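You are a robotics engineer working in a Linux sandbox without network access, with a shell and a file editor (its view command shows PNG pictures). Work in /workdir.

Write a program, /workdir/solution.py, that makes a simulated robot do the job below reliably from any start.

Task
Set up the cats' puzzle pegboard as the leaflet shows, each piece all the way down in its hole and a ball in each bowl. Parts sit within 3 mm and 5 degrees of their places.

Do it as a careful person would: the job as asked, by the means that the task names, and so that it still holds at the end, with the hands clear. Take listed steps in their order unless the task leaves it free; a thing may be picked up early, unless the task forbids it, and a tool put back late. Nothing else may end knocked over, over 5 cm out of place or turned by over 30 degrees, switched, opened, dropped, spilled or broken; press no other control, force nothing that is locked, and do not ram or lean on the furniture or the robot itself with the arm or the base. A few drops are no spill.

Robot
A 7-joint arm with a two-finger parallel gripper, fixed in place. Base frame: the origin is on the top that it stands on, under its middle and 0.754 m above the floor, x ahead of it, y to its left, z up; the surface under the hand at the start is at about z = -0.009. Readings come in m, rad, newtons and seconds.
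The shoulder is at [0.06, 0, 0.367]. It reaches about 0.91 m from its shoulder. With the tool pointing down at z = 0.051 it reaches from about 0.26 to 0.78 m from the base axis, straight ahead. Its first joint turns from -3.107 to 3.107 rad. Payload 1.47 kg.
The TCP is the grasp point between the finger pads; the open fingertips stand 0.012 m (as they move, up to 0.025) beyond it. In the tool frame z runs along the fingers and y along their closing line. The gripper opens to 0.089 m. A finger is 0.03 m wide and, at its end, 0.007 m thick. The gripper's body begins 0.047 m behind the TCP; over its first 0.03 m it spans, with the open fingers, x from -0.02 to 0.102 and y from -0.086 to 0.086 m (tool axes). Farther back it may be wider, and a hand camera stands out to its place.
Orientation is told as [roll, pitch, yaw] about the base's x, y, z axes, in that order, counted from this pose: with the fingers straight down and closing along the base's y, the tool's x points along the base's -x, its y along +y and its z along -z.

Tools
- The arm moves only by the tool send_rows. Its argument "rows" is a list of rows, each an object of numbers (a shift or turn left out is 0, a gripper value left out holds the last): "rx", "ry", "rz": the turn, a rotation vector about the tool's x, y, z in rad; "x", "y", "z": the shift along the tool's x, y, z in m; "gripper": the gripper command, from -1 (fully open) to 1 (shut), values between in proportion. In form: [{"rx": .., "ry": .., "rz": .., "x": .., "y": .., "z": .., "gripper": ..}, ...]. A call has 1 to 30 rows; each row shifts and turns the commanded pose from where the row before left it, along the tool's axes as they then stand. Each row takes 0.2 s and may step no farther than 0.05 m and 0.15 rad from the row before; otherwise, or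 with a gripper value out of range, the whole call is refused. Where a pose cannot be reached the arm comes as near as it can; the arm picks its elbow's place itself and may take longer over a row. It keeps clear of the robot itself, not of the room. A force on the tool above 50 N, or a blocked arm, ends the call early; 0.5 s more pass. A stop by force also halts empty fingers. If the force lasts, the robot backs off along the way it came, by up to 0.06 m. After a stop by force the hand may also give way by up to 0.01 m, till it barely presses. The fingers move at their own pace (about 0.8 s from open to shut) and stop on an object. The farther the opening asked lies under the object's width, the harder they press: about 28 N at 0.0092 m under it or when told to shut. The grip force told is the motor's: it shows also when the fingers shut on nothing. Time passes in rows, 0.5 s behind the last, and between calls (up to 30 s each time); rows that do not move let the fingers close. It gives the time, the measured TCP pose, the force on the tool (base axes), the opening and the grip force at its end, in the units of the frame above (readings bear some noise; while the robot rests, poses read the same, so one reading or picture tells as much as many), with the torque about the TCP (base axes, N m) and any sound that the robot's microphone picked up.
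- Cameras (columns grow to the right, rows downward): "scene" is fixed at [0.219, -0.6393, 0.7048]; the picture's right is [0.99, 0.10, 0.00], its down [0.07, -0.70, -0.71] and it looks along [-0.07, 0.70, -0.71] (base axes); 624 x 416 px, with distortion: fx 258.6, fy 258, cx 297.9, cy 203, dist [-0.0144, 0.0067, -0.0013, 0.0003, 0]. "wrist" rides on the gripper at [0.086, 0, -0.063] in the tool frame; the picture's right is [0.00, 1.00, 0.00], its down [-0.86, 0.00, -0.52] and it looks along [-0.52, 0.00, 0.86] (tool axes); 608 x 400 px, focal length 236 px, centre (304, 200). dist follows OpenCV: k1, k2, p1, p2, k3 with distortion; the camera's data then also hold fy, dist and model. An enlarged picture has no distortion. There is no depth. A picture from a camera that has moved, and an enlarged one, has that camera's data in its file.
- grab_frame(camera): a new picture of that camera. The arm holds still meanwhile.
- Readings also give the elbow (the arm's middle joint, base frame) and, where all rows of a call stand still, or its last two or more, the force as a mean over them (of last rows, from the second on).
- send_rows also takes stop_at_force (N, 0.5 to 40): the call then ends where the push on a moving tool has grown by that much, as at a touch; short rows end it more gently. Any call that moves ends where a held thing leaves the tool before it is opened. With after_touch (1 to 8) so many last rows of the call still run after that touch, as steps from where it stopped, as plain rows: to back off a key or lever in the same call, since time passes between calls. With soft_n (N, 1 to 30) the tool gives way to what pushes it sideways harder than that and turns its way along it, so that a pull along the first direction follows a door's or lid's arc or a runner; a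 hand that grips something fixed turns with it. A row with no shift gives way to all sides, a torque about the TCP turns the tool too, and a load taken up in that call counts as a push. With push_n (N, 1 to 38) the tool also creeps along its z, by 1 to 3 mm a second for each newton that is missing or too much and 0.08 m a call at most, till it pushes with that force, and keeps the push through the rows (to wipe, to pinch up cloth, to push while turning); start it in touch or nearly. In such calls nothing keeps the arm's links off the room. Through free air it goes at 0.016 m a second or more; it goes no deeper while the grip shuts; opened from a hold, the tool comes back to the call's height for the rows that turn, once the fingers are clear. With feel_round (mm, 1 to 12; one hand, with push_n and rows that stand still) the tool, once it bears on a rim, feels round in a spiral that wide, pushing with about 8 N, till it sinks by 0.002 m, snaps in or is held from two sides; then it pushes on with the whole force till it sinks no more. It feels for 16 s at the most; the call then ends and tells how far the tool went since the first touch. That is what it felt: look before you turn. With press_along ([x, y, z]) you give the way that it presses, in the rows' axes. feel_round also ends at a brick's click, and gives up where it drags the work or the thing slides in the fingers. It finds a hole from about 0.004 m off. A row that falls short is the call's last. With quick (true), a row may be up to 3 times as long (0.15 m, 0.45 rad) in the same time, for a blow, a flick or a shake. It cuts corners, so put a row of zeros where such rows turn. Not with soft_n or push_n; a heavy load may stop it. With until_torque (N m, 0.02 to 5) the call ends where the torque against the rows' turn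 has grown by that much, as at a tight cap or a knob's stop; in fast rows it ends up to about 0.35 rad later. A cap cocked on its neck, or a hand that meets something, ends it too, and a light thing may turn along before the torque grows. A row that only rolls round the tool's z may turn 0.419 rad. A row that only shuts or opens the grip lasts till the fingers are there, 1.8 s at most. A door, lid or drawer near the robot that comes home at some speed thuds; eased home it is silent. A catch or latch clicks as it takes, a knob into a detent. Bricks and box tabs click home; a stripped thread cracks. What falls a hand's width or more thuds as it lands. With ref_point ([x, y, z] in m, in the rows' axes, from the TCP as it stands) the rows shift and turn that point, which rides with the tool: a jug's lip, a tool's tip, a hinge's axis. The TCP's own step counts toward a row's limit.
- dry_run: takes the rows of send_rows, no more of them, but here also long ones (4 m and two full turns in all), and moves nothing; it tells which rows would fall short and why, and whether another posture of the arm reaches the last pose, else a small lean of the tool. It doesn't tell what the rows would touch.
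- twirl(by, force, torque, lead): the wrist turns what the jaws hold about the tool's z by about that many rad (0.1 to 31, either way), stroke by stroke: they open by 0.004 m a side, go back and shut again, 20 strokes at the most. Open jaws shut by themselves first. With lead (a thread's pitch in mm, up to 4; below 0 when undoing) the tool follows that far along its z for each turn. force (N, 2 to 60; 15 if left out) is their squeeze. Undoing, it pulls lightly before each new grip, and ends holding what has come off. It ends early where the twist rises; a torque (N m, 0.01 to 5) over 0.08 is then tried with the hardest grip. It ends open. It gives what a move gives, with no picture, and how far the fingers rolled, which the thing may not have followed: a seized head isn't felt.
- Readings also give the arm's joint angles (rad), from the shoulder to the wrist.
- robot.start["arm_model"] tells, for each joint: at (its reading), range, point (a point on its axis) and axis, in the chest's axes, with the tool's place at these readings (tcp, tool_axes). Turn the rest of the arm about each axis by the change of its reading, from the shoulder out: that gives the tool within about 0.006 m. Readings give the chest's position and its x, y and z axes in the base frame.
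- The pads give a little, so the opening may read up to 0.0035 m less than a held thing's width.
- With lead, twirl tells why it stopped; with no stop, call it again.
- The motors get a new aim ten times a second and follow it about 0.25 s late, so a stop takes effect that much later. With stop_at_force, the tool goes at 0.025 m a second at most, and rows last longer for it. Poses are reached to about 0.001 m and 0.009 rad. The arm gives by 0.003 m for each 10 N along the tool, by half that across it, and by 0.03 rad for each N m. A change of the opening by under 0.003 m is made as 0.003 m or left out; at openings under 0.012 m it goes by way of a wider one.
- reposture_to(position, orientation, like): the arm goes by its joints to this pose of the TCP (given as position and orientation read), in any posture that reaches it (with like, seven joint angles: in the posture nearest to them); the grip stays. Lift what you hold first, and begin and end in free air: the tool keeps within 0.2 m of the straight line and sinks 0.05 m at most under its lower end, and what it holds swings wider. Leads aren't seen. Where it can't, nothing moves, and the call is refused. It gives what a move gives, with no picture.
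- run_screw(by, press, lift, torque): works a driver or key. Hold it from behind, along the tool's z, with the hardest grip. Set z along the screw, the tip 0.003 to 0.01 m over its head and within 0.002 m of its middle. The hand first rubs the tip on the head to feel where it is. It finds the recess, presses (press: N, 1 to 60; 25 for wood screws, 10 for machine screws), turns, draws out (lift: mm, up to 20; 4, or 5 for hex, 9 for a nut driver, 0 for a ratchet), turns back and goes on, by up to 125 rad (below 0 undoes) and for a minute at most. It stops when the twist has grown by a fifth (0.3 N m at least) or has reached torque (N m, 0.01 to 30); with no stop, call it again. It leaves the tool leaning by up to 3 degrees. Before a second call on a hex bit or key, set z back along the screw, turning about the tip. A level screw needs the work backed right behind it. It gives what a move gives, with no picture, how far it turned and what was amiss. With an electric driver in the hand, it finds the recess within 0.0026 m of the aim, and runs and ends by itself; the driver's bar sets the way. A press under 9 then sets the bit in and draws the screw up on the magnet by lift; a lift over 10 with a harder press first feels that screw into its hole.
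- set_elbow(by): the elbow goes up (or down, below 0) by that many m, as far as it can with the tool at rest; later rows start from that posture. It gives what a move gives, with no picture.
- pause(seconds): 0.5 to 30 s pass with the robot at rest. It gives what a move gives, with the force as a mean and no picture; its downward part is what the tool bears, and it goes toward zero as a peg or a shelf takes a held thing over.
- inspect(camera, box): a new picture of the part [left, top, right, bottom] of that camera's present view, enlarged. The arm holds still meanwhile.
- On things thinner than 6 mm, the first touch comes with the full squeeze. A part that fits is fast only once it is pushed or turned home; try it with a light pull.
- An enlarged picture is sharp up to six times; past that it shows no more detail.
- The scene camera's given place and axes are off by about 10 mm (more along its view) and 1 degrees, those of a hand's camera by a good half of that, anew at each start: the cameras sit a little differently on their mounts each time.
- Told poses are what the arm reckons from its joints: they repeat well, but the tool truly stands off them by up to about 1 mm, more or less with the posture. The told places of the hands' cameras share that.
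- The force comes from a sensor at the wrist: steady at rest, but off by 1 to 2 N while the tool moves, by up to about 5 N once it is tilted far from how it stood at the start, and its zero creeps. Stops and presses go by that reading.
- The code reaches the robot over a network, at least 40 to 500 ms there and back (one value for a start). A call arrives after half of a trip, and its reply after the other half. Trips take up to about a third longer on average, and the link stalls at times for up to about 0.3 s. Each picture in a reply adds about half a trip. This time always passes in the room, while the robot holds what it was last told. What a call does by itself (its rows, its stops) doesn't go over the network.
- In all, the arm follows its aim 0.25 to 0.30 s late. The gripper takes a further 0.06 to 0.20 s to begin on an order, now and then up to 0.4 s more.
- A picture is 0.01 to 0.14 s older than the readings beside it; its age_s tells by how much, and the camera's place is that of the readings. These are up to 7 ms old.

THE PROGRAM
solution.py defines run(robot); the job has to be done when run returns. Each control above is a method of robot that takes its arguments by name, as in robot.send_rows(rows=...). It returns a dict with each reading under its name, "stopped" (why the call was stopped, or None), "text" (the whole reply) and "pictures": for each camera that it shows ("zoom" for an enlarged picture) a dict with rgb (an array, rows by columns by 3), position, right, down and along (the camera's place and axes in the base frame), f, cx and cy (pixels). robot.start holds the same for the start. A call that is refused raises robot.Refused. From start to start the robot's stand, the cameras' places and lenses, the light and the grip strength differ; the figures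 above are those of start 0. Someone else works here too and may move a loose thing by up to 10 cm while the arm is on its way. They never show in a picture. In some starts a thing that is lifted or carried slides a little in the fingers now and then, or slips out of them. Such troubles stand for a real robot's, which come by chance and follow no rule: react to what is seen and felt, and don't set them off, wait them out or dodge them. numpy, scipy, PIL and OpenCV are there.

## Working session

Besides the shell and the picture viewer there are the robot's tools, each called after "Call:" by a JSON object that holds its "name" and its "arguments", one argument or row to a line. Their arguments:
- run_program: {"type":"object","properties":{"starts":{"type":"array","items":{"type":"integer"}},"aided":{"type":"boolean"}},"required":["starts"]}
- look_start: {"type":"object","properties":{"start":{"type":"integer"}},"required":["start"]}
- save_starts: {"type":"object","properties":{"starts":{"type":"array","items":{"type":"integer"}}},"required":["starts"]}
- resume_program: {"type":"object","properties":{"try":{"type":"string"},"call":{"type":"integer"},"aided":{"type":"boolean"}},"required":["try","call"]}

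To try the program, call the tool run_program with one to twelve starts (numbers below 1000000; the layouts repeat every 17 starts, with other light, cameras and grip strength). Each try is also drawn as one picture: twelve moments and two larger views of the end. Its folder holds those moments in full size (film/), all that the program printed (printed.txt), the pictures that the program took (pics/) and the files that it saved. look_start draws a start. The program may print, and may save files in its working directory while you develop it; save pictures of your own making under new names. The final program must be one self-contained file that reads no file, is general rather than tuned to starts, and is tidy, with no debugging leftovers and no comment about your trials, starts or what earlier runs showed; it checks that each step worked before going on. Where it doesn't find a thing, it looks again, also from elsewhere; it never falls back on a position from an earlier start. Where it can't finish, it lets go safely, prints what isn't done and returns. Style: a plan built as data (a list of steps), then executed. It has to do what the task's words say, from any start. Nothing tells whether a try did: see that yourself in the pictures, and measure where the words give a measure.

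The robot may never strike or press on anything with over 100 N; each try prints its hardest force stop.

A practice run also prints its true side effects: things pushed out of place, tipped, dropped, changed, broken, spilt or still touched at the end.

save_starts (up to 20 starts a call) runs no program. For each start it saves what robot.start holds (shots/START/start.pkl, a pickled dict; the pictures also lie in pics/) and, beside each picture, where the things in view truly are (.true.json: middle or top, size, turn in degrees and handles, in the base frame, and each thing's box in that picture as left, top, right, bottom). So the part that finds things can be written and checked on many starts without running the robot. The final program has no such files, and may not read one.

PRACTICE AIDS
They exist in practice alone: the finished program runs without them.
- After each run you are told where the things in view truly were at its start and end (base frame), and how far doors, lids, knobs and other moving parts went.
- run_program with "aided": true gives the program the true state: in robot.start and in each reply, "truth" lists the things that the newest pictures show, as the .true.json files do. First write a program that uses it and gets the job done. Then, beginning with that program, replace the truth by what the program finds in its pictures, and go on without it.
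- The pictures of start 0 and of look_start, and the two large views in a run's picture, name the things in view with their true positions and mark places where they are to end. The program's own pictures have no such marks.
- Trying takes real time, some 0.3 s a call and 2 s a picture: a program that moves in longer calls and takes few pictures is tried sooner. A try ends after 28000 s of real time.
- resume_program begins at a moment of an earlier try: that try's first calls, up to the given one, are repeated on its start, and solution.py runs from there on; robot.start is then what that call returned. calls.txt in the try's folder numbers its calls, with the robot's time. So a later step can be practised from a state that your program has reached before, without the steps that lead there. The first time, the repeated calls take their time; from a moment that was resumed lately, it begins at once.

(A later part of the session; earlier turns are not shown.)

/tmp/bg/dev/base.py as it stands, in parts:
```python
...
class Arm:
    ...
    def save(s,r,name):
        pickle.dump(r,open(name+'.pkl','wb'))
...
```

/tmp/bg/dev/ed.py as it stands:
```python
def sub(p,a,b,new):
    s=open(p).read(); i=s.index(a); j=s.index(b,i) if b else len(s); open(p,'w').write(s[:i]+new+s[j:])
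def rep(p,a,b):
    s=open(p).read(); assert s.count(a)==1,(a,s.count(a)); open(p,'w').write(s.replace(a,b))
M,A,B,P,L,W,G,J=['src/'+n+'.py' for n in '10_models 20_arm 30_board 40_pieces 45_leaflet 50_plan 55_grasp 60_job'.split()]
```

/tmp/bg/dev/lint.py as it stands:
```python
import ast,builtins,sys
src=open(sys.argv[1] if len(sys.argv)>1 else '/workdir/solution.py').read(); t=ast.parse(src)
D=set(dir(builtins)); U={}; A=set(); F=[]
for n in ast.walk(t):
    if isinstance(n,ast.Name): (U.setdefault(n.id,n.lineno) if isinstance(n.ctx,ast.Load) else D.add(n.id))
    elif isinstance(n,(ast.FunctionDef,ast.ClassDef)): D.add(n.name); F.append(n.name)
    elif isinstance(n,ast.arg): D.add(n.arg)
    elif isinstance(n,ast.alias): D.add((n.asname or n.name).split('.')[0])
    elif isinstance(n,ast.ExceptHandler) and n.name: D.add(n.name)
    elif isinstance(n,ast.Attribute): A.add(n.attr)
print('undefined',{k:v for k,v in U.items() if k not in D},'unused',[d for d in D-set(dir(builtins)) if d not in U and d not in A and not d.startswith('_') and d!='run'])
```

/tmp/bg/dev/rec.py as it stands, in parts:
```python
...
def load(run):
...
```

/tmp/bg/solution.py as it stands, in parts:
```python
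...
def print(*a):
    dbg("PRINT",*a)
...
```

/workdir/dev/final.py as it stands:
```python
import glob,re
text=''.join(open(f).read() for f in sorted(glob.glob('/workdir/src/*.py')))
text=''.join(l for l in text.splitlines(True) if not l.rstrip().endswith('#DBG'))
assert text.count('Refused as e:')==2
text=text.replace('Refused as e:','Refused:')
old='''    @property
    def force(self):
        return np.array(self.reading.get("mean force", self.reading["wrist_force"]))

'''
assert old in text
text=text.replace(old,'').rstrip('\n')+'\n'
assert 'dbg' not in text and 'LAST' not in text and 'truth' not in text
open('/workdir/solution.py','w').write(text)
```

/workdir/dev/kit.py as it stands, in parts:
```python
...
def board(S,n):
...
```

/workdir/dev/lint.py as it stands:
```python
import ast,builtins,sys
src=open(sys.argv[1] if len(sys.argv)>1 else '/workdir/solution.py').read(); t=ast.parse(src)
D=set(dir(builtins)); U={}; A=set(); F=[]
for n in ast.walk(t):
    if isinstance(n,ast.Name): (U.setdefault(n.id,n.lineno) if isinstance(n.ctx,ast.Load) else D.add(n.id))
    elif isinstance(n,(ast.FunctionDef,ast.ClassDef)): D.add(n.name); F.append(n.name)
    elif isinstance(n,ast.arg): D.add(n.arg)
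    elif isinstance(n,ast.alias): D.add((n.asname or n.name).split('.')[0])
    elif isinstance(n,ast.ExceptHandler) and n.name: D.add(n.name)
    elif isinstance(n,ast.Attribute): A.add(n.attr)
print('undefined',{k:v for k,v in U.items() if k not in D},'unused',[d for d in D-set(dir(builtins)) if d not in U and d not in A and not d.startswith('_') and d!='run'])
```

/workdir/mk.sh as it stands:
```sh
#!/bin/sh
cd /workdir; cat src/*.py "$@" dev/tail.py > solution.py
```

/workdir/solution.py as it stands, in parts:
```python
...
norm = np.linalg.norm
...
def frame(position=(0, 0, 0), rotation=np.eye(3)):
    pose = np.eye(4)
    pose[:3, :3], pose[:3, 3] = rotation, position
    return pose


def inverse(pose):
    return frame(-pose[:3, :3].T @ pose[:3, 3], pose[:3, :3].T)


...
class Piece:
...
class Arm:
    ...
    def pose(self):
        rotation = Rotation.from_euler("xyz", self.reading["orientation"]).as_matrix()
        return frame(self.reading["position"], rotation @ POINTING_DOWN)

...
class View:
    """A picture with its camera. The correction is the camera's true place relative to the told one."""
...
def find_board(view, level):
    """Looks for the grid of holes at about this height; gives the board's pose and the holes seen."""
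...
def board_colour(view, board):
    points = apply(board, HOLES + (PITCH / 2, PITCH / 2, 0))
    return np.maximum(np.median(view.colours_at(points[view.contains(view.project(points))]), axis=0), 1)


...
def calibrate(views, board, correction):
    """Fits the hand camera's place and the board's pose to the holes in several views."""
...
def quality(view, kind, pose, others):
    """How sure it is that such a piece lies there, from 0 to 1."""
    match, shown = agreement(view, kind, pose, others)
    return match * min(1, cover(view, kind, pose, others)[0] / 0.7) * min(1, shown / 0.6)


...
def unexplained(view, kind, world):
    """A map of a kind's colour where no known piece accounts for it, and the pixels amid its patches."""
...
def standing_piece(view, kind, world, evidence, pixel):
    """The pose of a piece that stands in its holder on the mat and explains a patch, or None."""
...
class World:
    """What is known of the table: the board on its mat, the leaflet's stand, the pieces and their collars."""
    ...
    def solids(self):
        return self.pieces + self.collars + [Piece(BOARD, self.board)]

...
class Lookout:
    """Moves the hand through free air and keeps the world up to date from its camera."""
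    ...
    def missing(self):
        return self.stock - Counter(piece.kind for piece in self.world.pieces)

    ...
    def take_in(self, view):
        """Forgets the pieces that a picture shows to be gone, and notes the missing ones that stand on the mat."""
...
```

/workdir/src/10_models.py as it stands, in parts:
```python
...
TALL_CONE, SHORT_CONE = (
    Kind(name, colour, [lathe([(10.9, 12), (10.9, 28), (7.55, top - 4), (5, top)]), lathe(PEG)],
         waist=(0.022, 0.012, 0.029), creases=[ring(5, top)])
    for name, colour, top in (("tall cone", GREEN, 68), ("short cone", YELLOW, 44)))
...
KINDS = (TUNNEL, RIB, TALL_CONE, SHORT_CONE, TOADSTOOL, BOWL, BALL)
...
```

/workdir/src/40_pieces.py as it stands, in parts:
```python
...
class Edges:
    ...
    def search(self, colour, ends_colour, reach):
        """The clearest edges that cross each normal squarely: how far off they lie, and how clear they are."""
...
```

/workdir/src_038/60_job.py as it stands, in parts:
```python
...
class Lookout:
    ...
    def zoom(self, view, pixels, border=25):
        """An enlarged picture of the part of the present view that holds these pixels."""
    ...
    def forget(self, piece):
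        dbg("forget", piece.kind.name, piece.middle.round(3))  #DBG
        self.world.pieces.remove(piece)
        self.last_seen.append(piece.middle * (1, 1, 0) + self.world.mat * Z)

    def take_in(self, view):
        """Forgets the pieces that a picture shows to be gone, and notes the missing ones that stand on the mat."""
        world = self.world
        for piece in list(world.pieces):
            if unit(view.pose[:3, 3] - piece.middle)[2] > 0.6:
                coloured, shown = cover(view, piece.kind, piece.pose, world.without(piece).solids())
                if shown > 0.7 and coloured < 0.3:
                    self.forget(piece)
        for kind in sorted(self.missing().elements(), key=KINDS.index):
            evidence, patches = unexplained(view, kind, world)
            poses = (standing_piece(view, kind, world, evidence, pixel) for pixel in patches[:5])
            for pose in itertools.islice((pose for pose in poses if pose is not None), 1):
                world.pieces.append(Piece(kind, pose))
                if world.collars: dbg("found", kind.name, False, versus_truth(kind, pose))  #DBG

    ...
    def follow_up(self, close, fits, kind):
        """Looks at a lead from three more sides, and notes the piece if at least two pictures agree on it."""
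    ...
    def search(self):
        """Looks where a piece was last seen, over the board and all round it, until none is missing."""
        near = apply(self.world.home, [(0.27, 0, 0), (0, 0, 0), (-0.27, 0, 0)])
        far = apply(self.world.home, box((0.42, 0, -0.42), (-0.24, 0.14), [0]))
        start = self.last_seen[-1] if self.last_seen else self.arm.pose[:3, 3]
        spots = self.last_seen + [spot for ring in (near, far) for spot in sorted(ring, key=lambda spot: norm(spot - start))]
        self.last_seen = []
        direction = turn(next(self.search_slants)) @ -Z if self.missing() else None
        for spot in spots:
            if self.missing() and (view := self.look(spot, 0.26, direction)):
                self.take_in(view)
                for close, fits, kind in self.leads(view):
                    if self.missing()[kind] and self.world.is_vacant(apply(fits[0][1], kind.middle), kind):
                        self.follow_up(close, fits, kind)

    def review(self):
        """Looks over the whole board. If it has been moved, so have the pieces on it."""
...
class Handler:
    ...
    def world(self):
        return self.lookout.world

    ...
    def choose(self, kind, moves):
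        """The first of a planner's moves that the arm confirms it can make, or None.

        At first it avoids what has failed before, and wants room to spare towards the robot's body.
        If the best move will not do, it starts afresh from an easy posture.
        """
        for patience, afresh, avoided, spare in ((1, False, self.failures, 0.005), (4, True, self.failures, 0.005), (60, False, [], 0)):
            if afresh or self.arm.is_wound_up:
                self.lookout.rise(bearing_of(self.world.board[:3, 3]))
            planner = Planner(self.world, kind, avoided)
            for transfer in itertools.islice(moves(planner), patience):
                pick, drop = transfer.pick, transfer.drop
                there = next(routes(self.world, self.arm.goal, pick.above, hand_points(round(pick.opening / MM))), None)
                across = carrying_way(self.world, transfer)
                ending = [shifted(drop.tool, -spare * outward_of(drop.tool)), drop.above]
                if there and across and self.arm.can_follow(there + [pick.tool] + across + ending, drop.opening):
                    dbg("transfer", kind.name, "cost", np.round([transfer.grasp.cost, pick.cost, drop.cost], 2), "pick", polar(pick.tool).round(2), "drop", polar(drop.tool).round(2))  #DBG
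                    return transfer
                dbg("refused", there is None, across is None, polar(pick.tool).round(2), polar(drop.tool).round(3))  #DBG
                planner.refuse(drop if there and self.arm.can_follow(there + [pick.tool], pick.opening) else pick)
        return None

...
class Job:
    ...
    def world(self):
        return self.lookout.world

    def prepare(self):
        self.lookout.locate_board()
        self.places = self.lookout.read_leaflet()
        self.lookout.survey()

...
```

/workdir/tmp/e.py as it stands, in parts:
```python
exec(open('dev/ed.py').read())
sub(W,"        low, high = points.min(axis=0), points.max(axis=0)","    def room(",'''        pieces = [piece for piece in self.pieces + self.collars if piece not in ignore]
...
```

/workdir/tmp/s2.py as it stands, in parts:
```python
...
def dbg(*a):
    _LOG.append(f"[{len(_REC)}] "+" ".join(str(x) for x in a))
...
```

View /workdir/tmp/m.png

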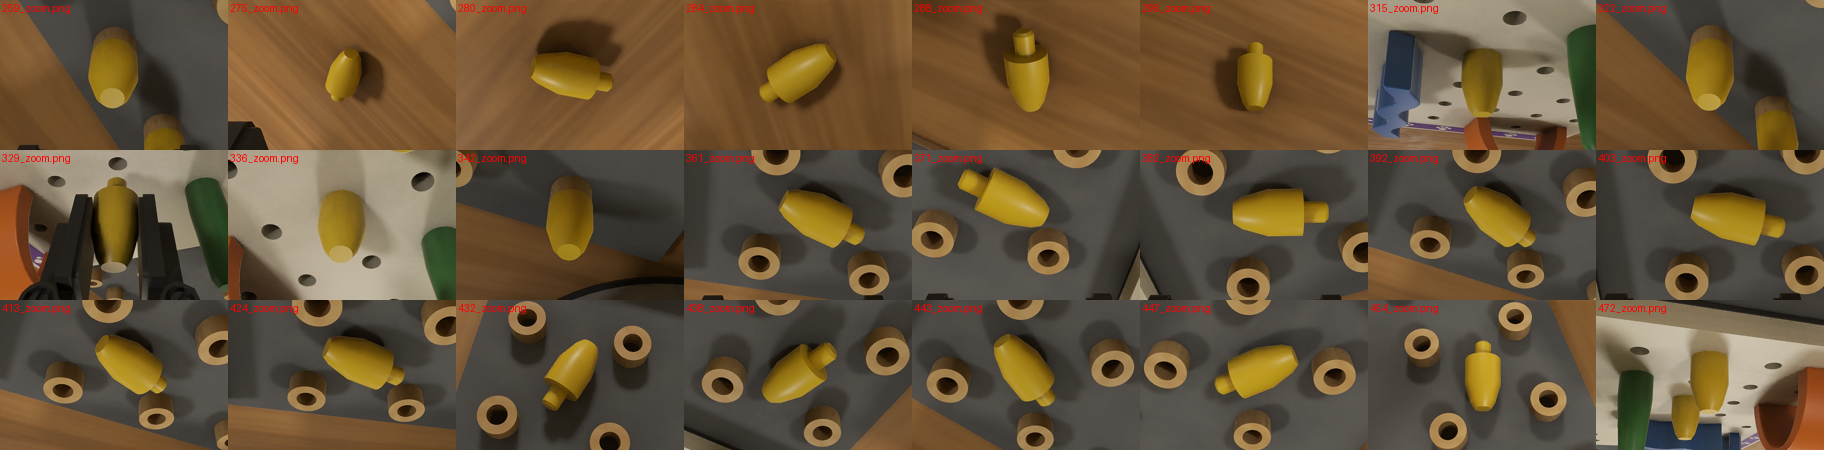

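```bash
cd /workdir && sed -n '/^def unexplained/,$p' src/40_pieces.py | cut -c1-150; sed -n '/^class World/,/^def /p' src/50_plan.py | cut -c1-150; ./mk.sh
```

```text
def unexplained(view, kind, world):
    """A map of a kind's colour where no known piece accounts for it, and the pixels amid its patches."""
    evidence = 2 * view.filled(kind.colour) - 1
    for other in world.pieces:
        covered = view.mask(other.kind.painted, other.pose, grow=0.002 * view.scale_at(other.middle) * (other.kind is kind))
        evidence[covered] = 0 if other.kind is kind else np.maximum(evidence[covered], -0.3)
    evidence[view.mask(finger_parts(view.gap), view.tool, grow=2)] = 0
    _, _, stats, middles = cv2.connectedComponentsWithStats(np.uint8(evidence > 0))
    patches = []
    for area, pixel in zip(stats[1:, 4], middles[1:]):
        spot = view.on_level(pixel, world.mat + 0.02)[0]
        if 0.15 < area / (kind.size * view.scale_at(spot)) ** 2 < 12 and world.is_open_table(spot, view.pose[:3, 3]):
            patches.append(pixel)
    return evidence, sorted(patches, key=lambda pixel: norm(pixel - np.array(view.shape[::-1]) / 2))


def spun(pose, ground, count):
    return [frame(ground * Z, turn(2 * np.pi * k / count * Z)) @ pose for k in range(count)]


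def standing_piece(view, kind, world, evidence, pixel):
    """The pose of a piece that stands in its holder on the mat and explains a patch, or None."""
    standing = frame((BALL_RADIUS + MM) * Z * (kind is BALL))
    for pose in best_overlap(view, kind, evidence, pixel, spun(standing, world.mat, 36 if kind.is_long else 1))[:3]:
        pose = fit_outline([view], kind, pose, (0.005, 0.005, 0, 0, 0, 0.15 * kind.is_long), world.solids())
        if quality(view, kind, pose, world.solids()) > 0.8 and world.ground_under(pose[:3, 3]) == world.mat:
            return pose
    return None


def likely_poses(close, kind, world):
    """Poses in which a piece may explain the patch amid a close view, each after its quality, the best first."""
    evidence, patches = unexplained(close, kind, world)
    poses = []
    for pixel, attitude in itertools.product(patches[:1], kind.attitudes):
        ground = world.ground_under(close.on_level(pixel, world.mat + 0.03)[0])
        count = 24 if kind.is_long or abs(attitude[2, 2]) < 0.99 else 1
        poses += [refit([close], kind, pose, world)
                  for pose in best_overlap(close, kind, evidence, pixel, spun(attitude, ground, count))[:7]]
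    fits = sorted(((quality(close, kind, pose, world.solids()), pose) for pose in poses), key=score_of, reverse=True)
    dbg("any", kind.name, [(round(float(q), 2), round(float(p[2, 2]), 2)) for q, p in fits[:5]])  #DBG
    return [fit for fit in fits[:3] if score_of(fit) > 0.5]


def joint_fit(closes, kind, pose, world):
    """Fits a piece in views from several sides; gives its quality in each, the best first, and the pose."""
    pose, others = refit(closes, kind, pose, world), world.solids()
    trimmed = [fit_outline([close], kind, pose, (MM, MM, MM, 0, 0, 0), others, reach=0.003) for close in closes]
    return sorted((quality(close, kind, each, others) for close, each in zip(closes, trimmed)), reverse=True), pose


class World:
    """What is known of the table: the board on its mat, the leaflet's stand, the pieces and their collars."""
    board: np.ndarray
    leaflet: np.ndarray = None
    pieces: list = field(default_factory=list)
    collars: list = field(default_factory=list)
    first_board: np.ndarray = None

    @property
    def mat(self):
        return self.board[2, 3] + BOARD_LOW[2]

    @property
    def home(self):
        """The board's pose before it was moved, which is the mat's frame too."""
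        return self.board if self.first_board is None else self.first_board

    @property
    def grounds(self):
        return (self.board, BOARD_LOW, BOARD_HIGH), (self.home, MAT_LOW, MAT_HIGH)

    def without(self, piece):
        return replace(self, pieces=[other for other in self.pieces if other is not piece])

    def including(self, piece):
        return replace(self, pieces=self.without(piece).pieces + [piece])

    def solids(self):
        return self.pieces + self.collars + [Piece(BOARD, self.board)]

    def ground_under(self, point):
        tops = [high[2] for pose, low, high in self.grounds if box_distance(apply(inverse(pose), point)[:2], low[:2], high[:2]) < 0]
        return self.board[2, 3] + max(tops, default=MAT_LOW[2])

    def is_on_board(self, piece):
        return self.ground_under(piece.middle) > self.mat

    def move_board(self, pose):
        """Notes that the board has slid to a pose, with the pieces on it."""
        board = slid_to(self.board, pose)
        for piece in filter(self.is_on_board, self.pieces):
            piece.pose = board @ inverse(self.board) @ piece.pose
        self.first_board, self.board = self.home, board

    def is_vacant(self, point, kind):
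        """Whether no piece of this kind is known to have its middle about there."""
        return all(norm(piece.middle - point) > 0.015 for piece in self.pieces if piece.kind is kind)

    def at_rest(self, kind, pose, eye):
        """Takes out what one picture judges poorly: a piece that all but stands or touches the ground does so."""
        middle = apply(pose, kind.middle)
        heights = [self.height_over_ground(apply(pose, kind.corners))]
        if kind.pegs and Piece(kind, pose).is_upright:
            pose = frame(middle, turn(turn_between(pose[:3, 2], Z))) @ shifted(pose, -middle)
            heights = [pose[2, 3] - self.ground_under(middle) + depth for depth in (0, PEG_LENGTH)]
        height = min(heights, key=abs)
        LAST[0] = height  #DBG
        return shifted(pose, -height * (middle - eye) / (middle - eye)[2]) if -0.005 < height < 0.0025 else pose

    def is_open_table(self, point, eye):
        """Whether a point lies near the board and is not a drawing on the leaflet as seen from the eye."""
        eye, ends = apply(inverse(self.leaflet), eye), apply(inverse(self.leaflet), [point])
        return norm(point - self.board[:3, 3]) < 0.7 and not pierced(faces(box(*zip(LEAFLET_LOW, LEAFLET_HIGH))), eye, ends)[0]

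    def height_over_ground(self, points):
        lowest = points[:, 2].min()
        points = points[points[:, 2] < lowest + 0.03]
        return min(lowest - self.board[2, 3] - MAT_LOW[2],
                   *(box_distance(apply(inverse(pose), points), low, high).min() for pose, low, high in self.grounds))

    def clearance(self, points, ignore=()):
        """Least distance from the points to the pieces, the leaflet and the robot's stand."""
        least = min(box_distance(points, PLATE_LOW, PLATE_HIGH).min(),
                    norm(points[:, :2] - SHOULDER[:2], axis=1).min() - 0.066)
        if self.leaflet is None:
            least = min(least, points[:, 2].min() - self.mat - ABOVE_ALL)
        else:
            least = min(least, box_distance(apply(inverse(self.leaflet), points), LEAFLET_LOW, LEAFLET_HIGH).min())
        pieces = [piece for piece in self.pieces + self.collars if piece not in ignore]
        feet = np.reshape([piece.pose[:3, 3] for piece in pieces], (-1, 3))
        for piece in itertools.compress(pieces, box_distance(feet, points.min(axis=0), points.max(axis=0)) < 0.085):
            near = points[np.sum((points - piece.middle) ** 2, axis=1) < (piece.kind.size + 0.02) ** 2]
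            if len(near):
                least = min(least, piece.kind.distance(apply(inverse(piece.pose), near)))
        return least

    def room(self, tool, points, ignore=()):
        """Least distance from points in the tool frame to anything."""
        return min(self.height_over_ground(apply(tool, points)), self.clearance(apply(tool, points), ignore))

    def is_free(self, tool, points, margin, ignore=()):
        """Whether the arm reaches this pose and keeps the points (tool frame) and its wrist clear."""
        held = posture(tool)
        if held is None:
            return False
        points = apply(tool, np.vstack([points, apply(inverse(tool), held[1]) + WRIST_HOUSING]))
        return self.height_over_ground(points) > min(margin, 0.004) and self.clearance(points, ignore) > margin


WRIST_HOUSING = lathe([(65 * np.sin(t), 65 * np.cos(t)) for t in np.linspace(0.2, np.pi - 0.2, 8)], sides=14)


def polar(tool):
```

Call:
{"name": "run_program", "arguments": {
  "starts": [902776,60025],
  "aided": true
}}

```text
start 902776: the program ran to its end; ended at 635 s after 400 calls; force stops 0; side effects: none; picture: runs/040_start902776/film.png
truly, at the start (base frame, m): wavy rib middle [0.687, -0.458, 0.027], turned 172.0 degrees; wavy rib middle [0.133, -0.377, 0.027], turned 172.0 degrees; short cone middle [0.221, -0.188, 0.029], turned 172.0 degrees; short cone middle [0.162, -0.179, 0.029], turned 172.0 degrees; short cone middle [0.103, -0.17, 0.029], turned 172.0 degrees; paw bowl middle [0.646, -0.381, 0.03], turned 172.0 degrees; paw bowl middle [0.727, -0.348, 0.03], turned 172.0 degrees; paw bowl middle [0.796, -0.403, 0.03], turned 172.0 degrees; arched tunnel middle [0.142, -0.313, 0.037], turned 172.0 degrees; tall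 cone middle [0.212, -0.25, 0.041], turned 172.0 degrees; tall cone middle [0.153, -0.241, 0.041], turned 172.0 degrees; tall cone middle [0.093, -0.233, 0.041], turned 172.0 degrees; toadstool peg middle [0.654, -0.307, 0.037], turned 172.0 degrees; rattle ball middle [0.692, -0.252, 0.024], turned 172.0 degrees; rattle ball middle [0.753, -0.261, 0.024], turned 172.0 degrees; rattle ball middle [0.815, -0.27, 0.024], turned 172.0 degrees
truly, at the end (base frame, m): wavy rib middle [0.445, -0.322, 0.032], turned 81.0 degrees; wavy rib middle [0.536, -0.254, 0.032], turned 172.0 degrees; short cone middle [0.399, -0.355, 0.034], turned -170.0 degrees; short cone middle [0.366, -0.31, 0.034], turned -174.0 degrees; short cone middle [0.287, -0.299, 0.034], turned -150.0 degrees; paw bowl middle [0.564, -0.339, 0.035], turned 170.0 degrees; paw bowl middle [0.552, -0.418, 0.035], turned 160.0 degrees; paw bowl middle [0.473, -0.407, 0.035], turned 143.0 degrees; arched tunnel middle [0.337, -0.225, 0.042], turned 172.0 degrees; tall cone middle [0.32, -0.344, 0.046], turned 162.0 degrees; tall cone middle [0.275, -0.378, 0.046], turned -180.0 degrees; tall cone middle [0.354, -0.389, 0.046], turned -175.0 degrees; toadstool peg middle [0.484, -0.327, 0.042], turned -169.0 degrees; rattle ball middle [0.564, -0.339, 0.043], turned 154.0 degrees; rattle ball middle [0.552, -0.418, 0.043], turned 171.0 degrees; rattle ball middle [0.473, -0.407, 0.043], turned -172.0 degrees
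[400] PRINT All 16 pieces sit where the leaflet shows them.

start 60025: the program ran to its end; ended at 737 s after 428 calls; force stops 0; side effects: none; picture: runs/040_start60025/film.png
truly, at the start (base frame, m): wavy rib middle [0.563, -0.029, 0.023], turned -140.0 degrees; wavy rib middle [0.132, -0.386, 0.023], turned -140.0 degrees; short cone middle [0.05, -0.194, 0.025], turned -140.0 degrees; short cone middle [0.004, -0.232, 0.025], turned -140.0 degrees; short cone middle [-0.042, -0.27, 0.025], turned -140.0 degrees; paw bowl middle [0.478, -0.008, 0.026], turned -140.0 degrees; paw bowl middle [0.508, 0.075, 0.026], turned -140.0 degrees; paw bowl middle [0.595, 0.089, 0.026], turned -140.0 degrees; arched tunnel middle [0.09, -0.336, 0.033], turned -140.0 degrees; tall cone middle [0.09, -0.242, 0.037], turned -140.0 degrees; tall cone middle [0.044, -0.281, 0.037], turned -140.0 degrees; tall cone middle [-0.002, -0.319, 0.037], turned -140.0 degrees; toadstool peg middle [0.428, 0.047, 0.033], turned -140.0 degrees; rattle ball middle [0.413, 0.113, 0.019], turned -140.0 degrees; rattle ball middle [0.461, 0.152, 0.019], turned -140.0 degrees; rattle ball middle [0.508, 0.192, 0.019], turned -140.0 degrees
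truly, at the end (base frame, m): wavy rib middle [0.339, -0.037, 0.027], turned -143.0 degrees; wavy rib middle [0.324, -0.149, 0.027], turned -53.0 degrees; short cone middle [0.197, -0.246, 0.029], turned -94.0 degrees; short cone middle [0.26, -0.197, 0.029], turned -142.0 degrees; short cone middle [0.317, -0.205, 0.029], turned -113.0 degrees; paw bowl middle [0.419, -0.076, 0.03], turned -151.0 degrees; paw bowl middle [0.404, -0.188, 0.03], turned -178.0 degrees; paw bowl middle [0.468, -0.14, 0.03], turned -169.0 degrees; arched tunnel middle [0.18, -0.158, 0.037], turned 37.0 degrees; tall cone middle [0.245, -0.31, 0.041], turned -133.0 degrees; tall cone middle [0.253, -0.254, 0.041], turned -67.0 degrees; tall cone middle [0.309, -0.261, 0.041], turned -85.0 degrees; toadstool peg middle [0.356, -0.125, 0.037], turned -126.0 degrees; rattle ball middle [0.404, -0.188, 0.038], turned 110.0 degrees; rattle ball middle [0.419, -0.076, 0.038], turned -172.0 degrees; rattle ball middle [0.468, -0.14, 0.038], turned -124.0 degrees
[428] PRINT All 16 pieces sit where the leaflet shows them.
```

```bash
cd /workdir && python dev/final.py && sed -n '/^class View/,/def project/p' src/30_board.py | cut -c1-150; sed -n '/^def cover/,/^def best_overlap/p' src/40_pieces.py | cut -c1-150 | head -70; cat runs/039_start902776/pics/010_wrist.json | tr -d ' \n' | cut -c1-600; echo; ls runs/039_start902776/pics | grep png | sed 's/.png//' | awk -F_ '$1<50 || ($1>335 && $1<435)' | tr '\n' ' '; grep -n 'CAMERA' src/10_models.py | cut -c1-140
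```

```text
class View:
    """A picture with its camera. The correction is the camera's true place relative to the told one."""

    def __init__(self, picture, correction=np.zeros(6), tool=None, gap=None, white=None):
        self.rgb = np.ascontiguousarray(picture["rgb"])
        self.f = picture["f"]
        self.centre = np.array([picture["cx"], picture["cy"]]) - 0.5
        if np.any(picture.get("dist", 0)):
            lens = np.array([[self.f, 0, self.centre[0]], [0, picture["fy"], self.centre[1]], [0, 0, 1]])
            self.rgb = cv2.undistort(self.rgb, lens, np.array(picture["dist"], float), None, self.matrix)
        axes = np.column_stack([picture[name] for name in ("right", "down", "along")])
        self.told = frame(picture["position"], Rotation.from_matrix(axes).as_matrix())
        self.pose = nudged(self.told, correction)
        self.shape = self.rgb.shape[:2]
        self.tool, self.gap, self.white = tool, gap, white
        self.tints = {}

    @property
    def matrix(self):
        return np.array([[self.f, 0, self.centre[0]], [0, self.f, self.centre[1]], [0, 0, 1]])

    def project(self, points, pose=None):
def cover(view, kind, pose, others=()):
    """The share of a piece's visible body that has its colour, and the share that is visible."""
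    points = apply(pose, kind.core)
    pixels = view.project(points)
    shown = view.contains(pixels) & ~hidden(view, points, others)
    return sample(view.filled(kind.colour), pixels[shown]).sum() / max(shown.sum(), 1), shown.mean()


def best_overlap(view, kind, evidence, pixel, poses):
{"position":[0.4262,-0.3275,0.4133],"right":[0.0773,-0.8052,0.5879],"down":[-0.9799,0.0475,0.1938],"along":[-0.184,-0.5911,-0.7853],"f":236.4,"cx":304.0,"cy":200.0,"age_s":0.042}

000_scene 000_wrist 006_wrist 010_wrist 011_zoom 012_zoom 016_wrist 019_wrist 023_wrist 026_wrist 030_wrist 034_wrist 038_wrist 042_wrist 049_wrist 336_zoom 341_wrist 342_zoom 355_wrist 360_wrist 361_zoom 365_wrist 370_wrist 371_zoom 376_wrist 381_wrist 382_zoom 386_wrist 391_wrist 392_zoom 396_wrist 402_wrist 403_zoom 407_wrist 412_wrist 413_zoom 417_wrist 423_wrist 424_zoom 428_wrist 431_wrist 432_zoom 277:CAMERA_OUTWARD = np.diag([1.0, -1.0, -1.0])
278:CAMERA_MOUNT = frame((0.087, 0.0, -0.063), turn(-0.543 * Y) @ turn(np.pi / 2 * Z))
319:    camera = apply(CAMERA_MOUNT, box((-0.018, 0.018), (-0.017, 0.017), (-0.028, 0.004)))
```

```bash
cd /workdir && export OMP_NUM_THREADS=1 OPENBLAS_NUM_THREADS=1 && cat > dev/off.py <<'EOF'
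import sys,json,numpy as np
sys.path[:0]=['.','dev']
import solution as S, kit
from PIL import Image
np.set_printoptions(suppress=True,precision=3)
R='runs/039_start902776/pics/'
def view(n,corr=np.zeros(6),white=None,gap=S.FULL_OPENING,wrist=None):
    p=json.load(open(R+n+'.json')); p['rgb']=np.asarray(Image.open(R+n+'.png').convert('RGB'))
    tool=(wrist.tool if wrist else S.View(p).told@S.inverse(S.CAMERA_MOUNT))
    return S.View(p,corr,tool,gap,white)
v=view('006_wrist'); board,h=S.find_board(v,S.ROUGH_LEVEL); white=S.board_colour(v,board)/S.CREAM
corr=np.zeros(6); vs=[]
for n in '016 019 023 026 030 034 038 042'.split():
    vs.append(view(n+'_wrist',corr,white)); board,corr=S.calibrate(vs,board,corr)
class Rb: start={'position':[0,0,0],'orientation':[0,0,0]}
L=S.Lookout(Rb); L.world=w=S.World(board); w.leaflet=board@S.frame((0,.6,.05)); L.white=white; L.correction=corr
places=kit.places(S); L.stock=S.Counter(p.kind for p in places)
for v in vs[-2:]: L.take_in(v)
w.collars=[S.Piece(S.COLLAR,p.pose@S.frame(x*S.X)) for p in w.pieces for x in p.kind.pegs]
w.pieces=[p for p in w.pieces if p.kind in (S.BOWL,S.BALL,S.TOADSTOOL)]+[S.Piece(p.kind,board@p.pose) for p in places if p.kind in (S.TUNNEL,S.RIB,S.TALL_CONE) or p.kind is S.SHORT_CONE and p.pose[0,3]<.1]
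if __name__=='__main__':
  print(L.missing().total())
  for n in '355 360 365 370 376 381 386 391 396 402 407 412 417 423 428 431'.split():
    v=view(n+'_wrist',corr,white); ev,pa=S.unexplained(v,S.SHORT_CONE,w)
    r=[S.standing_piece(v,S.SHORT_CONE,w,ev,p) for p in pa[:5]]
    print(n,'cam z',v.pose[2,3].round(2),[(p[:3,3],round(float(S.quality(v,S.SHORT_CONE,p,w.solids())),2),'collar',round(min(S.norm((c.pose-p)[:3,3]) for c in w.collars)*1e3)) for p in r if p is not None])
EOF
python dev/off.py
```

```text
1
355 cam z 0.32 [(array([ 0.201, -0.221,  0.008]), 0.84, 'collar', 31)]
360 cam z 0.18 []
365 cam z 0.32 [(array([ 0.201, -0.221,  0.008]), 0.82, 'collar', 31)]
370 cam z 0.18 []
376 cam z 0.32 [(array([ 0.201, -0.221,  0.008]), 0.85, 'collar', 32)]
381 cam z 0.19 []
386 cam z 0.32 [(array([ 0.201, -0.221,  0.008]), 0.81, 'collar', 31)]
391 cam z 0.16 []
396 cam z 0.32 [(array([ 0.201, -0.221,  0.008]), 0.87, 'collar', 31)]
402 cam z 0.19 []
407 cam z 0.32 [(array([ 0.2  , -0.221,  0.008]), 0.82, 'collar', 32)]
412 cam z 0.15 []
417 cam z 0.32 [(array([ 0.201, -0.221,  0.008]), 0.84, 'collar', 31)]
423 cam z 0.15 []
428 cam z 0.32 []
431 cam z 0.25 []
```

```bash
cd /workdir && export OMP_NUM_THREADS=1 OPENBLAS_NUM_THREADS=1 && python - <<'EOF'
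exec(open('dev/ed.py').read())
rep(J,'''    def take_in(self, view):
''','''    def is_in_doubt(self, pose):
        """Whether a piece has just gone missing about there, so that one picture is not enough to put it back."""
        return any(norm((pose[:3, 3] - spot)[:2]) < 0.025 for spot in self.last_seen)

    def take_in(self, view):
''')
rep(J,"(pose for pose in poses if pose is not None), 1):","(pose for pose in poses if pose is not None and not self.is_in_doubt(pose)), 1):")
rep(J,'''        start = self.last_seen[-1] if self.last_seen else self.arm.pose[:3, 3]
        spots = self.last_seen + [spot for ring in (near, far) for spot in sorted(ring, key=lambda spot: norm(spot - start))]
        self.last_seen = []
''','''        lost = list(self.last_seen)
        start = lost[-1] if lost else self.arm.pose[:3, 3]
        spots = lost + [spot for ring in (near, far) for spot in sorted(ring, key=lambda spot: norm(spot - start))]
''')
rep(J,'''                        self.follow_up(close, fits, kind)
''','''                        self.follow_up(close, fits, kind)
        del self.last_seen[:len(lost)]
''')
rep(J,'''        for patience, afresh, avoided, spare in ((1, False, self.failures, 0.005), (4, True, self.failures, 0.005), (60, False, [], 0)):
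''','''        rounds = (1, False, self.failures, 0.005), (4, True, self.failures, 0.005), (60, False, [], 0)
        for patience, afresh, avoided, spare in rounds:
''')
EOF
python - <<'EOF'
import glob,os
from PIL import Image, ImageDraw
import numpy as np
z=sorted(glob.glob('runs/039_start60025/pics/*zoom.png'))
def yellow(f):
    a=np.asarray(Image.open(f).convert('RGB')).astype(int); h,w=a.shape[:2]; a=a[h//4:3*h//4,w//3:2*w//3]
    return ((a[...,0]>50)&(a[...,1]>0.68*a[...,0])&(a[...,1]<1.05*a[...,0])&(a[...,2]<0.4*a[...,1])).mean()
z=[f for f in z if yellow(f)>0.05]; print(len(z))
m=Image.new('RGB',(7*228,(len(z)+6)//7*150))
for i,f in enumerate(z):
    im=Image.open(f).convert('RGB').resize((228,150)); ImageDraw.Draw(im).text((2,2),os.path.basename(f),fill='red'); m.paste(im,(i%7*228,i//7*150))
m.save('tmp/m.png')
EOF
grep -n -A14 'def attitudes' src/10_models.py | cut -c1-150
```

```text
16
200:    def attitudes(self):
201-        """Poses near which the piece may be found: standing, lying or leaning on something."""
202-        if not self.pegs:
203-            return [frame(BALL_RADIUS * Z), frame(BALL_IN_BOWL * Z)]
204-        leans = [turn(tilt * X) for tilt in (0.7, 1.15, 2.0, 2.5)
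205-                 if all(abs(np.arccos(np.clip(rest[2, 2], -1, 1)) - tilt) > 0.25 for rest in self.rests)]
206-        return [frame(-PEG_LENGTH / 2 * Z)] + self.rests + [frame(-min(self.corners @ lean[2]) * Z, lean) for lean in leans]
207-
208-    def distance(self, points):
209-        """Least distance from points in the piece's frame to the piece; exact only close by."""
210-        rough = box_distance(points, self.low, self.high)
211-        near = points[rough < 0.012]
212-        if not len(near):
213-            return rough.min(initial=1.0)
214-        return min((near @ planes[:, :3].T + planes[:, 3]).max(axis=1).min() for planes in self.planes)
```

View /workdir/tmp/m.png

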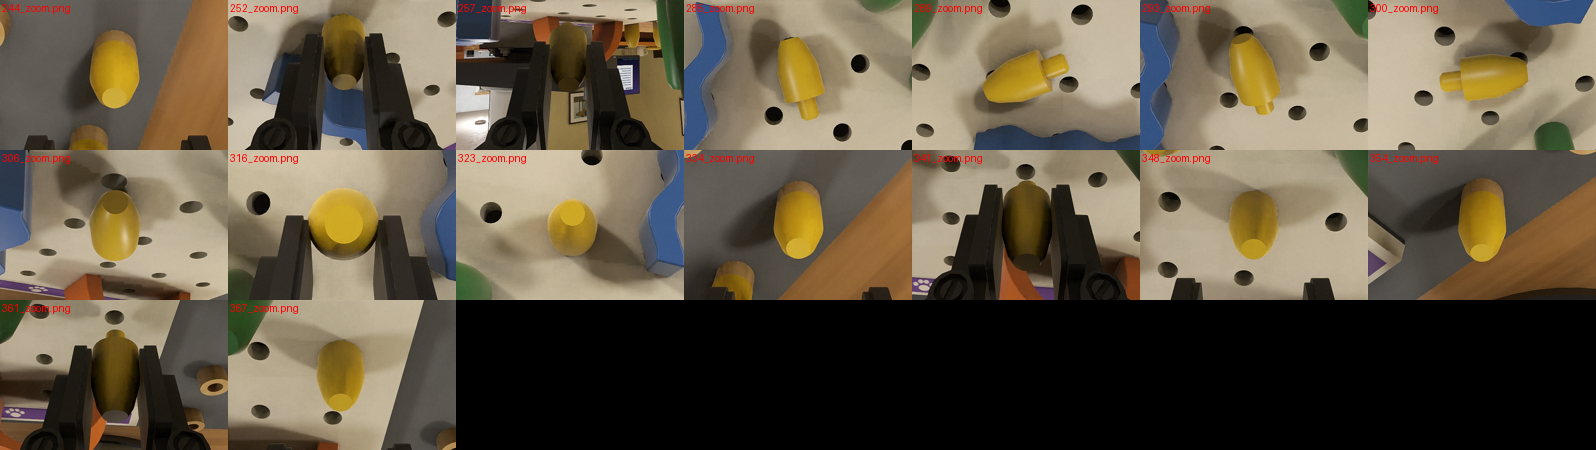

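```bash
cd /workdir && cat > dev/x_doubt.py <<'EOF'


def run(robot):
    job = Job(robot); job.prepare(); L = job.lookout
    for kind in KINDS:
        ps = sorted((p for p in L.world.pieces if p.kind is kind), key=lambda p: norm(p.middle))
        L.forget(ps[0] if kind is SHORT_CONE else ps[-1])
        L.review(); L.search()
        if L.missing():
            dbg("STILL missing", kind.name); L.search()
    print("missing", L.missing().total())
EOF
./mk.sh dev/x_doubt.py && python dev/lint.py
```

```text
undefined {} unused []
```

Call:
{"name": "run_program", "arguments": {
  "starts": [4,5,10],
  "aided": true
}}

```text
start 4: the program ran to its end; ended at 363 s after 185 calls; force stops 0; side effects: none; picture: runs/041_start4/film.png
truly, at the start (base frame, m): wavy rib middle [0.742, -0.389, 0.021], turned 175.0 degrees; wavy rib middle [0.184, -0.34, 0.021], turned 175.0 degrees; short cone middle [0.262, -0.146, 0.023], turned 175.0 degrees; short cone middle [0.202, -0.14, 0.023], turned 175.0 degrees; short cone middle [0.142, -0.135, 0.023], turned 175.0 degrees; paw bowl middle [0.696, -0.314, 0.024], turned 175.0 degrees; paw bowl middle [0.776, -0.276, 0.024], turned 175.0 degrees; paw bowl middle [0.848, -0.328, 0.024], turned 175.0 degrees; arched tunnel middle [0.19, -0.275, 0.031], turned 175.0 degrees; tall cone middle [0.256, -0.208, 0.035], turned 175.0 degrees; tall cone middle [0.196, -0.203, 0.035], turned 175.0 degrees; tall cone middle [0.136, -0.198, 0.035], turned 175.0 degrees; toadstool peg middle [0.7, -0.239, 0.031], turned 175.0 degrees; rattle ball middle [0.735, -0.182, 0.017], turned 175.0 degrees; rattle ball middle [0.797, -0.188, 0.017], turned 175.0 degrees; rattle ball middle [0.859, -0.193, 0.017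], turned 175.0 degrees
truly, at the end (base frame, m): wavy rib middle [0.742, -0.389, 0.021], turned 175.0 degrees; wavy rib middle [0.184, -0.34, 0.021], turned 175.0 degrees; short cone middle [0.262, -0.146, 0.023], turned 175.0 degrees; short cone middle [0.202, -0.14, 0.023], turned 175.0 degrees; short cone middle [0.142, -0.135, 0.023], turned 175.0 degrees; paw bowl middle [0.696, -0.314, 0.024], turned 175.0 degrees; paw bowl middle [0.776, -0.276, 0.024], turned 175.0 degrees; paw bowl middle [0.848, -0.328, 0.024], turned 175.0 degrees; arched tunnel middle [0.19, -0.275, 0.031], turned 175.0 degrees; tall cone middle [0.256, -0.208, 0.035], turned 175.0 degrees; tall cone middle [0.196, -0.203, 0.035], turned 175.0 degrees; tall cone middle [0.136, -0.198, 0.035], turned 175.0 degrees; toadstool peg middle [0.7, -0.239, 0.031], turned 175.0 degrees; rattle ball middle [0.735, -0.182, 0.017], turned 175.0 degrees; rattle ball middle [0.797, -0.188, 0.017], turned 175.0 degrees; rattle ball middle [0.859, -0.193, 0.017], turned 175.0 degrees
[185] PRINT missing 0

start 5: the program ran to its end; ended at 335 s after 176 calls; force stops 0; side effects: none; picture: runs/041_start5/film.png
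truly, at the start (base frame, m): wavy rib middle [0.669, -0.428, 0.025], turned 176.0 degrees; wavy rib middle [0.111, -0.388, 0.025], turned 176.0 degrees; short cone middle [0.184, -0.193, 0.027], turned 176.0 degrees; short cone middle [0.125, -0.189, 0.027], turned 176.0 degrees; short cone middle [0.065, -0.184, 0.027], turned 176.0 degrees; paw bowl middle [0.622, -0.354, 0.028], turned 176.0 degrees; paw bowl middle [0.701, -0.315, 0.028], turned 176.0 degrees; paw bowl middle [0.774, -0.365, 0.028], turned 176.0 degrees; arched tunnel middle [0.115, -0.323, 0.035], turned 176.0 degrees; tall cone middle [0.18, -0.256, 0.039], turned 176.0 degrees; tall cone middle [0.12, -0.252, 0.039], turned 176.0 degrees; tall cone middle [0.06, -0.247, 0.039], turned 176.0 degrees; toadstool peg middle [0.624, -0.279, 0.035], turned 176.0 degrees; rattle ball middle [0.659, -0.221, 0.021], turned 176.0 degrees; rattle ball middle [0.72, -0.226, 0.021], turned 176.0 degrees; rattle ball middle [0.782, -0.23, 0.021], turned 176.0 degrees
truly, at the end (base frame, m): wavy rib middle [0.669, -0.428, 0.025], turned 176.0 degrees; wavy rib middle [0.111, -0.388, 0.025], turned 176.0 degrees; short cone middle [0.184, -0.193, 0.027], turned 176.0 degrees; short cone middle [0.125, -0.189, 0.027], turned 176.0 degrees; short cone middle [0.065, -0.184, 0.027], turned 176.0 degrees; paw bowl middle [0.622, -0.354, 0.028], turned 176.0 degrees; paw bowl middle [0.701, -0.315, 0.028], turned 176.0 degrees; paw bowl middle [0.774, -0.365, 0.028], turned 176.0 degrees; arched tunnel middle [0.115, -0.323, 0.035], turned 176.0 degrees; tall cone middle [0.18, -0.256, 0.039], turned 176.0 degrees; tall cone middle [0.12, -0.252, 0.039], turned 176.0 degrees; tall cone middle [0.06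, -0.247, 0.039], turned 176.0 degrees; toadstool peg middle [0.624, -0.279, 0.035], turned 176.0 degrees; rattle ball middle [0.659, -0.221, 0.021], turned 176.0 degrees; rattle ball middle [0.72, -0.226, 0.021], turned 176.0 degrees; rattle ball middle [0.782, -0.23, 0.021], turned 176.0 degrees
[176] PRINT missing 0

start 10: the program ran to its end; ended at 439 s after 202 calls; force stops 0; side effects: none; picture: runs/041_start10/film.png
truly, at the start (base frame, m): wavy rib middle [0.355, 0.215, 0.02], turned -86.0 degrees; wavy rib middle [0.392, -0.344, 0.02], turned -86.0 degrees; short cone middle [0.188, -0.297, 0.022], turned -86.0 degrees; short cone middle [0.192, -0.357, 0.022], turned -86.0 degrees; short cone middle [0.196, -0.417, 0.022], turned -86.0 degrees; paw bowl middle [0.289, 0.158, 0.023], turned -86.0 degrees; paw bowl middle [0.239, 0.231, 0.023], turned -86.0 degrees; paw bowl middle [0.279, 0.31, 0.023], turned -86.0 degrees; arched tunnel middle [0.327, -0.348, 0.03], turned -86.0 degrees; tall cone middle [0.251, -0.293, 0.034], turned -86.0 degrees; tall cone middle [0.255, -0.353, 0.034], turned -86.0 degrees; tall cone middle [0.259, -0.413, 0.034], turned -86.0 degrees; toadstool peg middle [0.214, 0.15, 0.03], turned -86.0 degrees; rattle ball middle [0.152, 0.176, 0.017], turned -86.0 degrees; rattle ball middle [0.148, 0.238, 0.017], turned -86.0 degrees; rattle ball middle [0.144, 0.3, 0.017], turned -86.0 degrees
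truly, at the end (base frame, m): wavy rib middle [0.355, 0.215, 0.02], turned -86.0 degrees; wavy rib middle [0.392, -0.344, 0.02], turned -86.0 degrees; short cone middle [0.188, -0.297, 0.022], turned -86.0 degrees; short cone middle [0.192, -0.357, 0.022], turned -86.0 degrees; short cone middle [0.196, -0.417, 0.022], turned -86.0 degrees; paw bowl middle [0.289, 0.158, 0.023], turned -86.0 degrees; paw bowl middle [0.239, 0.231, 0.023], turned -86.0 degrees; paw bowl middle [0.279, 0.31, 0.023], turned -86.0 degrees; arched tunnel middle [0.327, -0.348, 0.03], turned -86.0 degrees; tall cone middle [0.251, -0.293, 0.034], turned -86.0 degrees; tall cone middle [0.255, -0.353, 0.034], turned -86.0 degrees; tall cone middle [0.259, -0.413, 0.034], turned -86.0 degrees; toadstool peg middle [0.214, 0.15, 0.03], turned -86.0 degrees; rattle ball middle [0.152, 0.176, 0.017], turned -86.0 degrees; rattle ball middle [0.148, 0.238, 0.017], turned -86.0 degrees; rattle ball middle [0.144, 0.3, 0.017], turned -86.0 degrees
[202] PRINT missing 0
```

```bash
cd /workdir && grep -h 'found\|STILL\|no view' runs/041_*/log.txt | cut -c1-130; python dev/final.py && python dev/lint.py && python -c "import solution" && diff final_038.py solution.py | cut -c1-150
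```

```text
[56] found paw bowl [0.97 0.91 0.9  0.88] | err [-0.7 -0.   0.4] tilt 0/0
[78] found arched tunnel [0.96 0.95 0.95 0.93] | err [0.  0.3 0.7] tilt 0/0
[97] found wavy rib [0.97 0.96 0.96 0.93] | err [-0.1  0.3  0.4] tilt 1/0
[120] found tall cone [1.   1.   0.97 0.94] | err [0.2 0.5 0.4] tilt 0/0
[141] found short cone [1.   1.   1.   0.98] | err [0.4 0.  0.7] tilt 0/0
[160] found toadstool peg [1.   0.98 0.95 0.92] | err [-0.1  0.3 -0.1] tilt 0/0
[180] found paw bowl [0.95 0.95 0.9  0.89] | err [-0.5 -0.2  0.2] tilt 0/0
[202] found rattle ball [1. 1. 1. 1.] | err [-0.1 -0.  -0.3] tilt 0/0
[65] found arched tunnel [0.93 0.91 0.91 0.9 ] | err [-0.3 -0.1  0.8] tilt 1/0
[84] found wavy rib [0.97 0.96 0.94 0.93] | err [0.2 0.5 0.3] tilt 0/0
[105] found tall cone [1.   0.98 0.98 0.94] | err [ 0.1 -0.3  0.2] tilt 0/0
[124] found short cone [1.   0.99 0.98 0.98] | err [ 0.1 -0.2  0.2] tilt 0/0
[145] found toadstool peg [0.99 0.99 0.96 0.87] | err [ 0.2 -0.7 -0.3] tilt 1/0
[164] found paw bowl [1.   0.89 0.87 0.83] | err [-0.   0.6 -0.1] tilt 1/0
[185] found rattle ball [1. 1. 1. 1.] | err [-0.4  0.1  0.3] tilt 0/0
[59] found arched tunnel [0.98 0.97 0.96 0.89] | err [0.1 0.2 0.4] tilt 0/0
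[78] found wavy rib [0.98 0.96 0.96 0.91] | err [-0.2  0.3  0.1] tilt 0/0
[97] found tall cone [1.   1.   0.99 0.98] | err [-0.2  0.5  0.3] tilt 0/0
[118] found short cone [1.   1.   0.99 0.97] | err [-0.1 -0.1  0.6] tilt 0/0
[137] found toadstool peg [1.   0.98 0.96 0.89] | err [ 0.  -0.2 -0.6] tilt 0/0
[156] found paw bowl [0.99 0.98 0.9  0.85] | err [-0.7 -0.1 -0.1] tilt 0/0
[176] found rattle ball [1. 1. 1. 1.] | err [-0.1 -0.3  0.2] tilt 0/0
undefined {} unused []
1777a1778,1781
>     def is_in_doubt(self, pose):
>         """Whether a piece has just gone missing about there, so that one picture is not enough to put it back."""
>         return any(norm((pose[:3, 3] - spot)[:2]) < 0.025 for spot in self.last_seen)
> 
1789c1793
<             for pose in itertools.islice((pose for pose in poses if pose is not None), 1):
---
>             for pose in itertools.islice((pose for pose in poses if pose is not None and not self.is_in_doubt(pose)), 1):
1820,1822c1824,1826
<         start = self.last_seen[-1] if self.last_seen else self.arm.pose[:3, 3]
<         spots = self.last_seen + [spot for ring in (near, far) for spot in sorted(ring, key=lambda spot: norm(spot - start))]
<         self.last_seen = []
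---
>         lost = list(self.last_seen)
>         start = lost[-1] if lost else self.arm.pose[:3, 3]
>         spots = lost + [spot for ring in (near, far) for spot in sorted(ring, key=lambda spot: norm(spot - start))]
1829a1834
>         del self.last_seen[:len(lost)]
1886c1891,1892
<         for patience, afresh, avoided, spare in ((1, False, self.failures, 0.005), (4, True, self.failures, 0.005), (60, False, [], 0)):
---
>         rounds = (1, False, self.failures, 0.005), (4, True, self.failures, 0.005), (60, False, [], 0)
>         for patience, afresh, avoided, spare in rounds:
```

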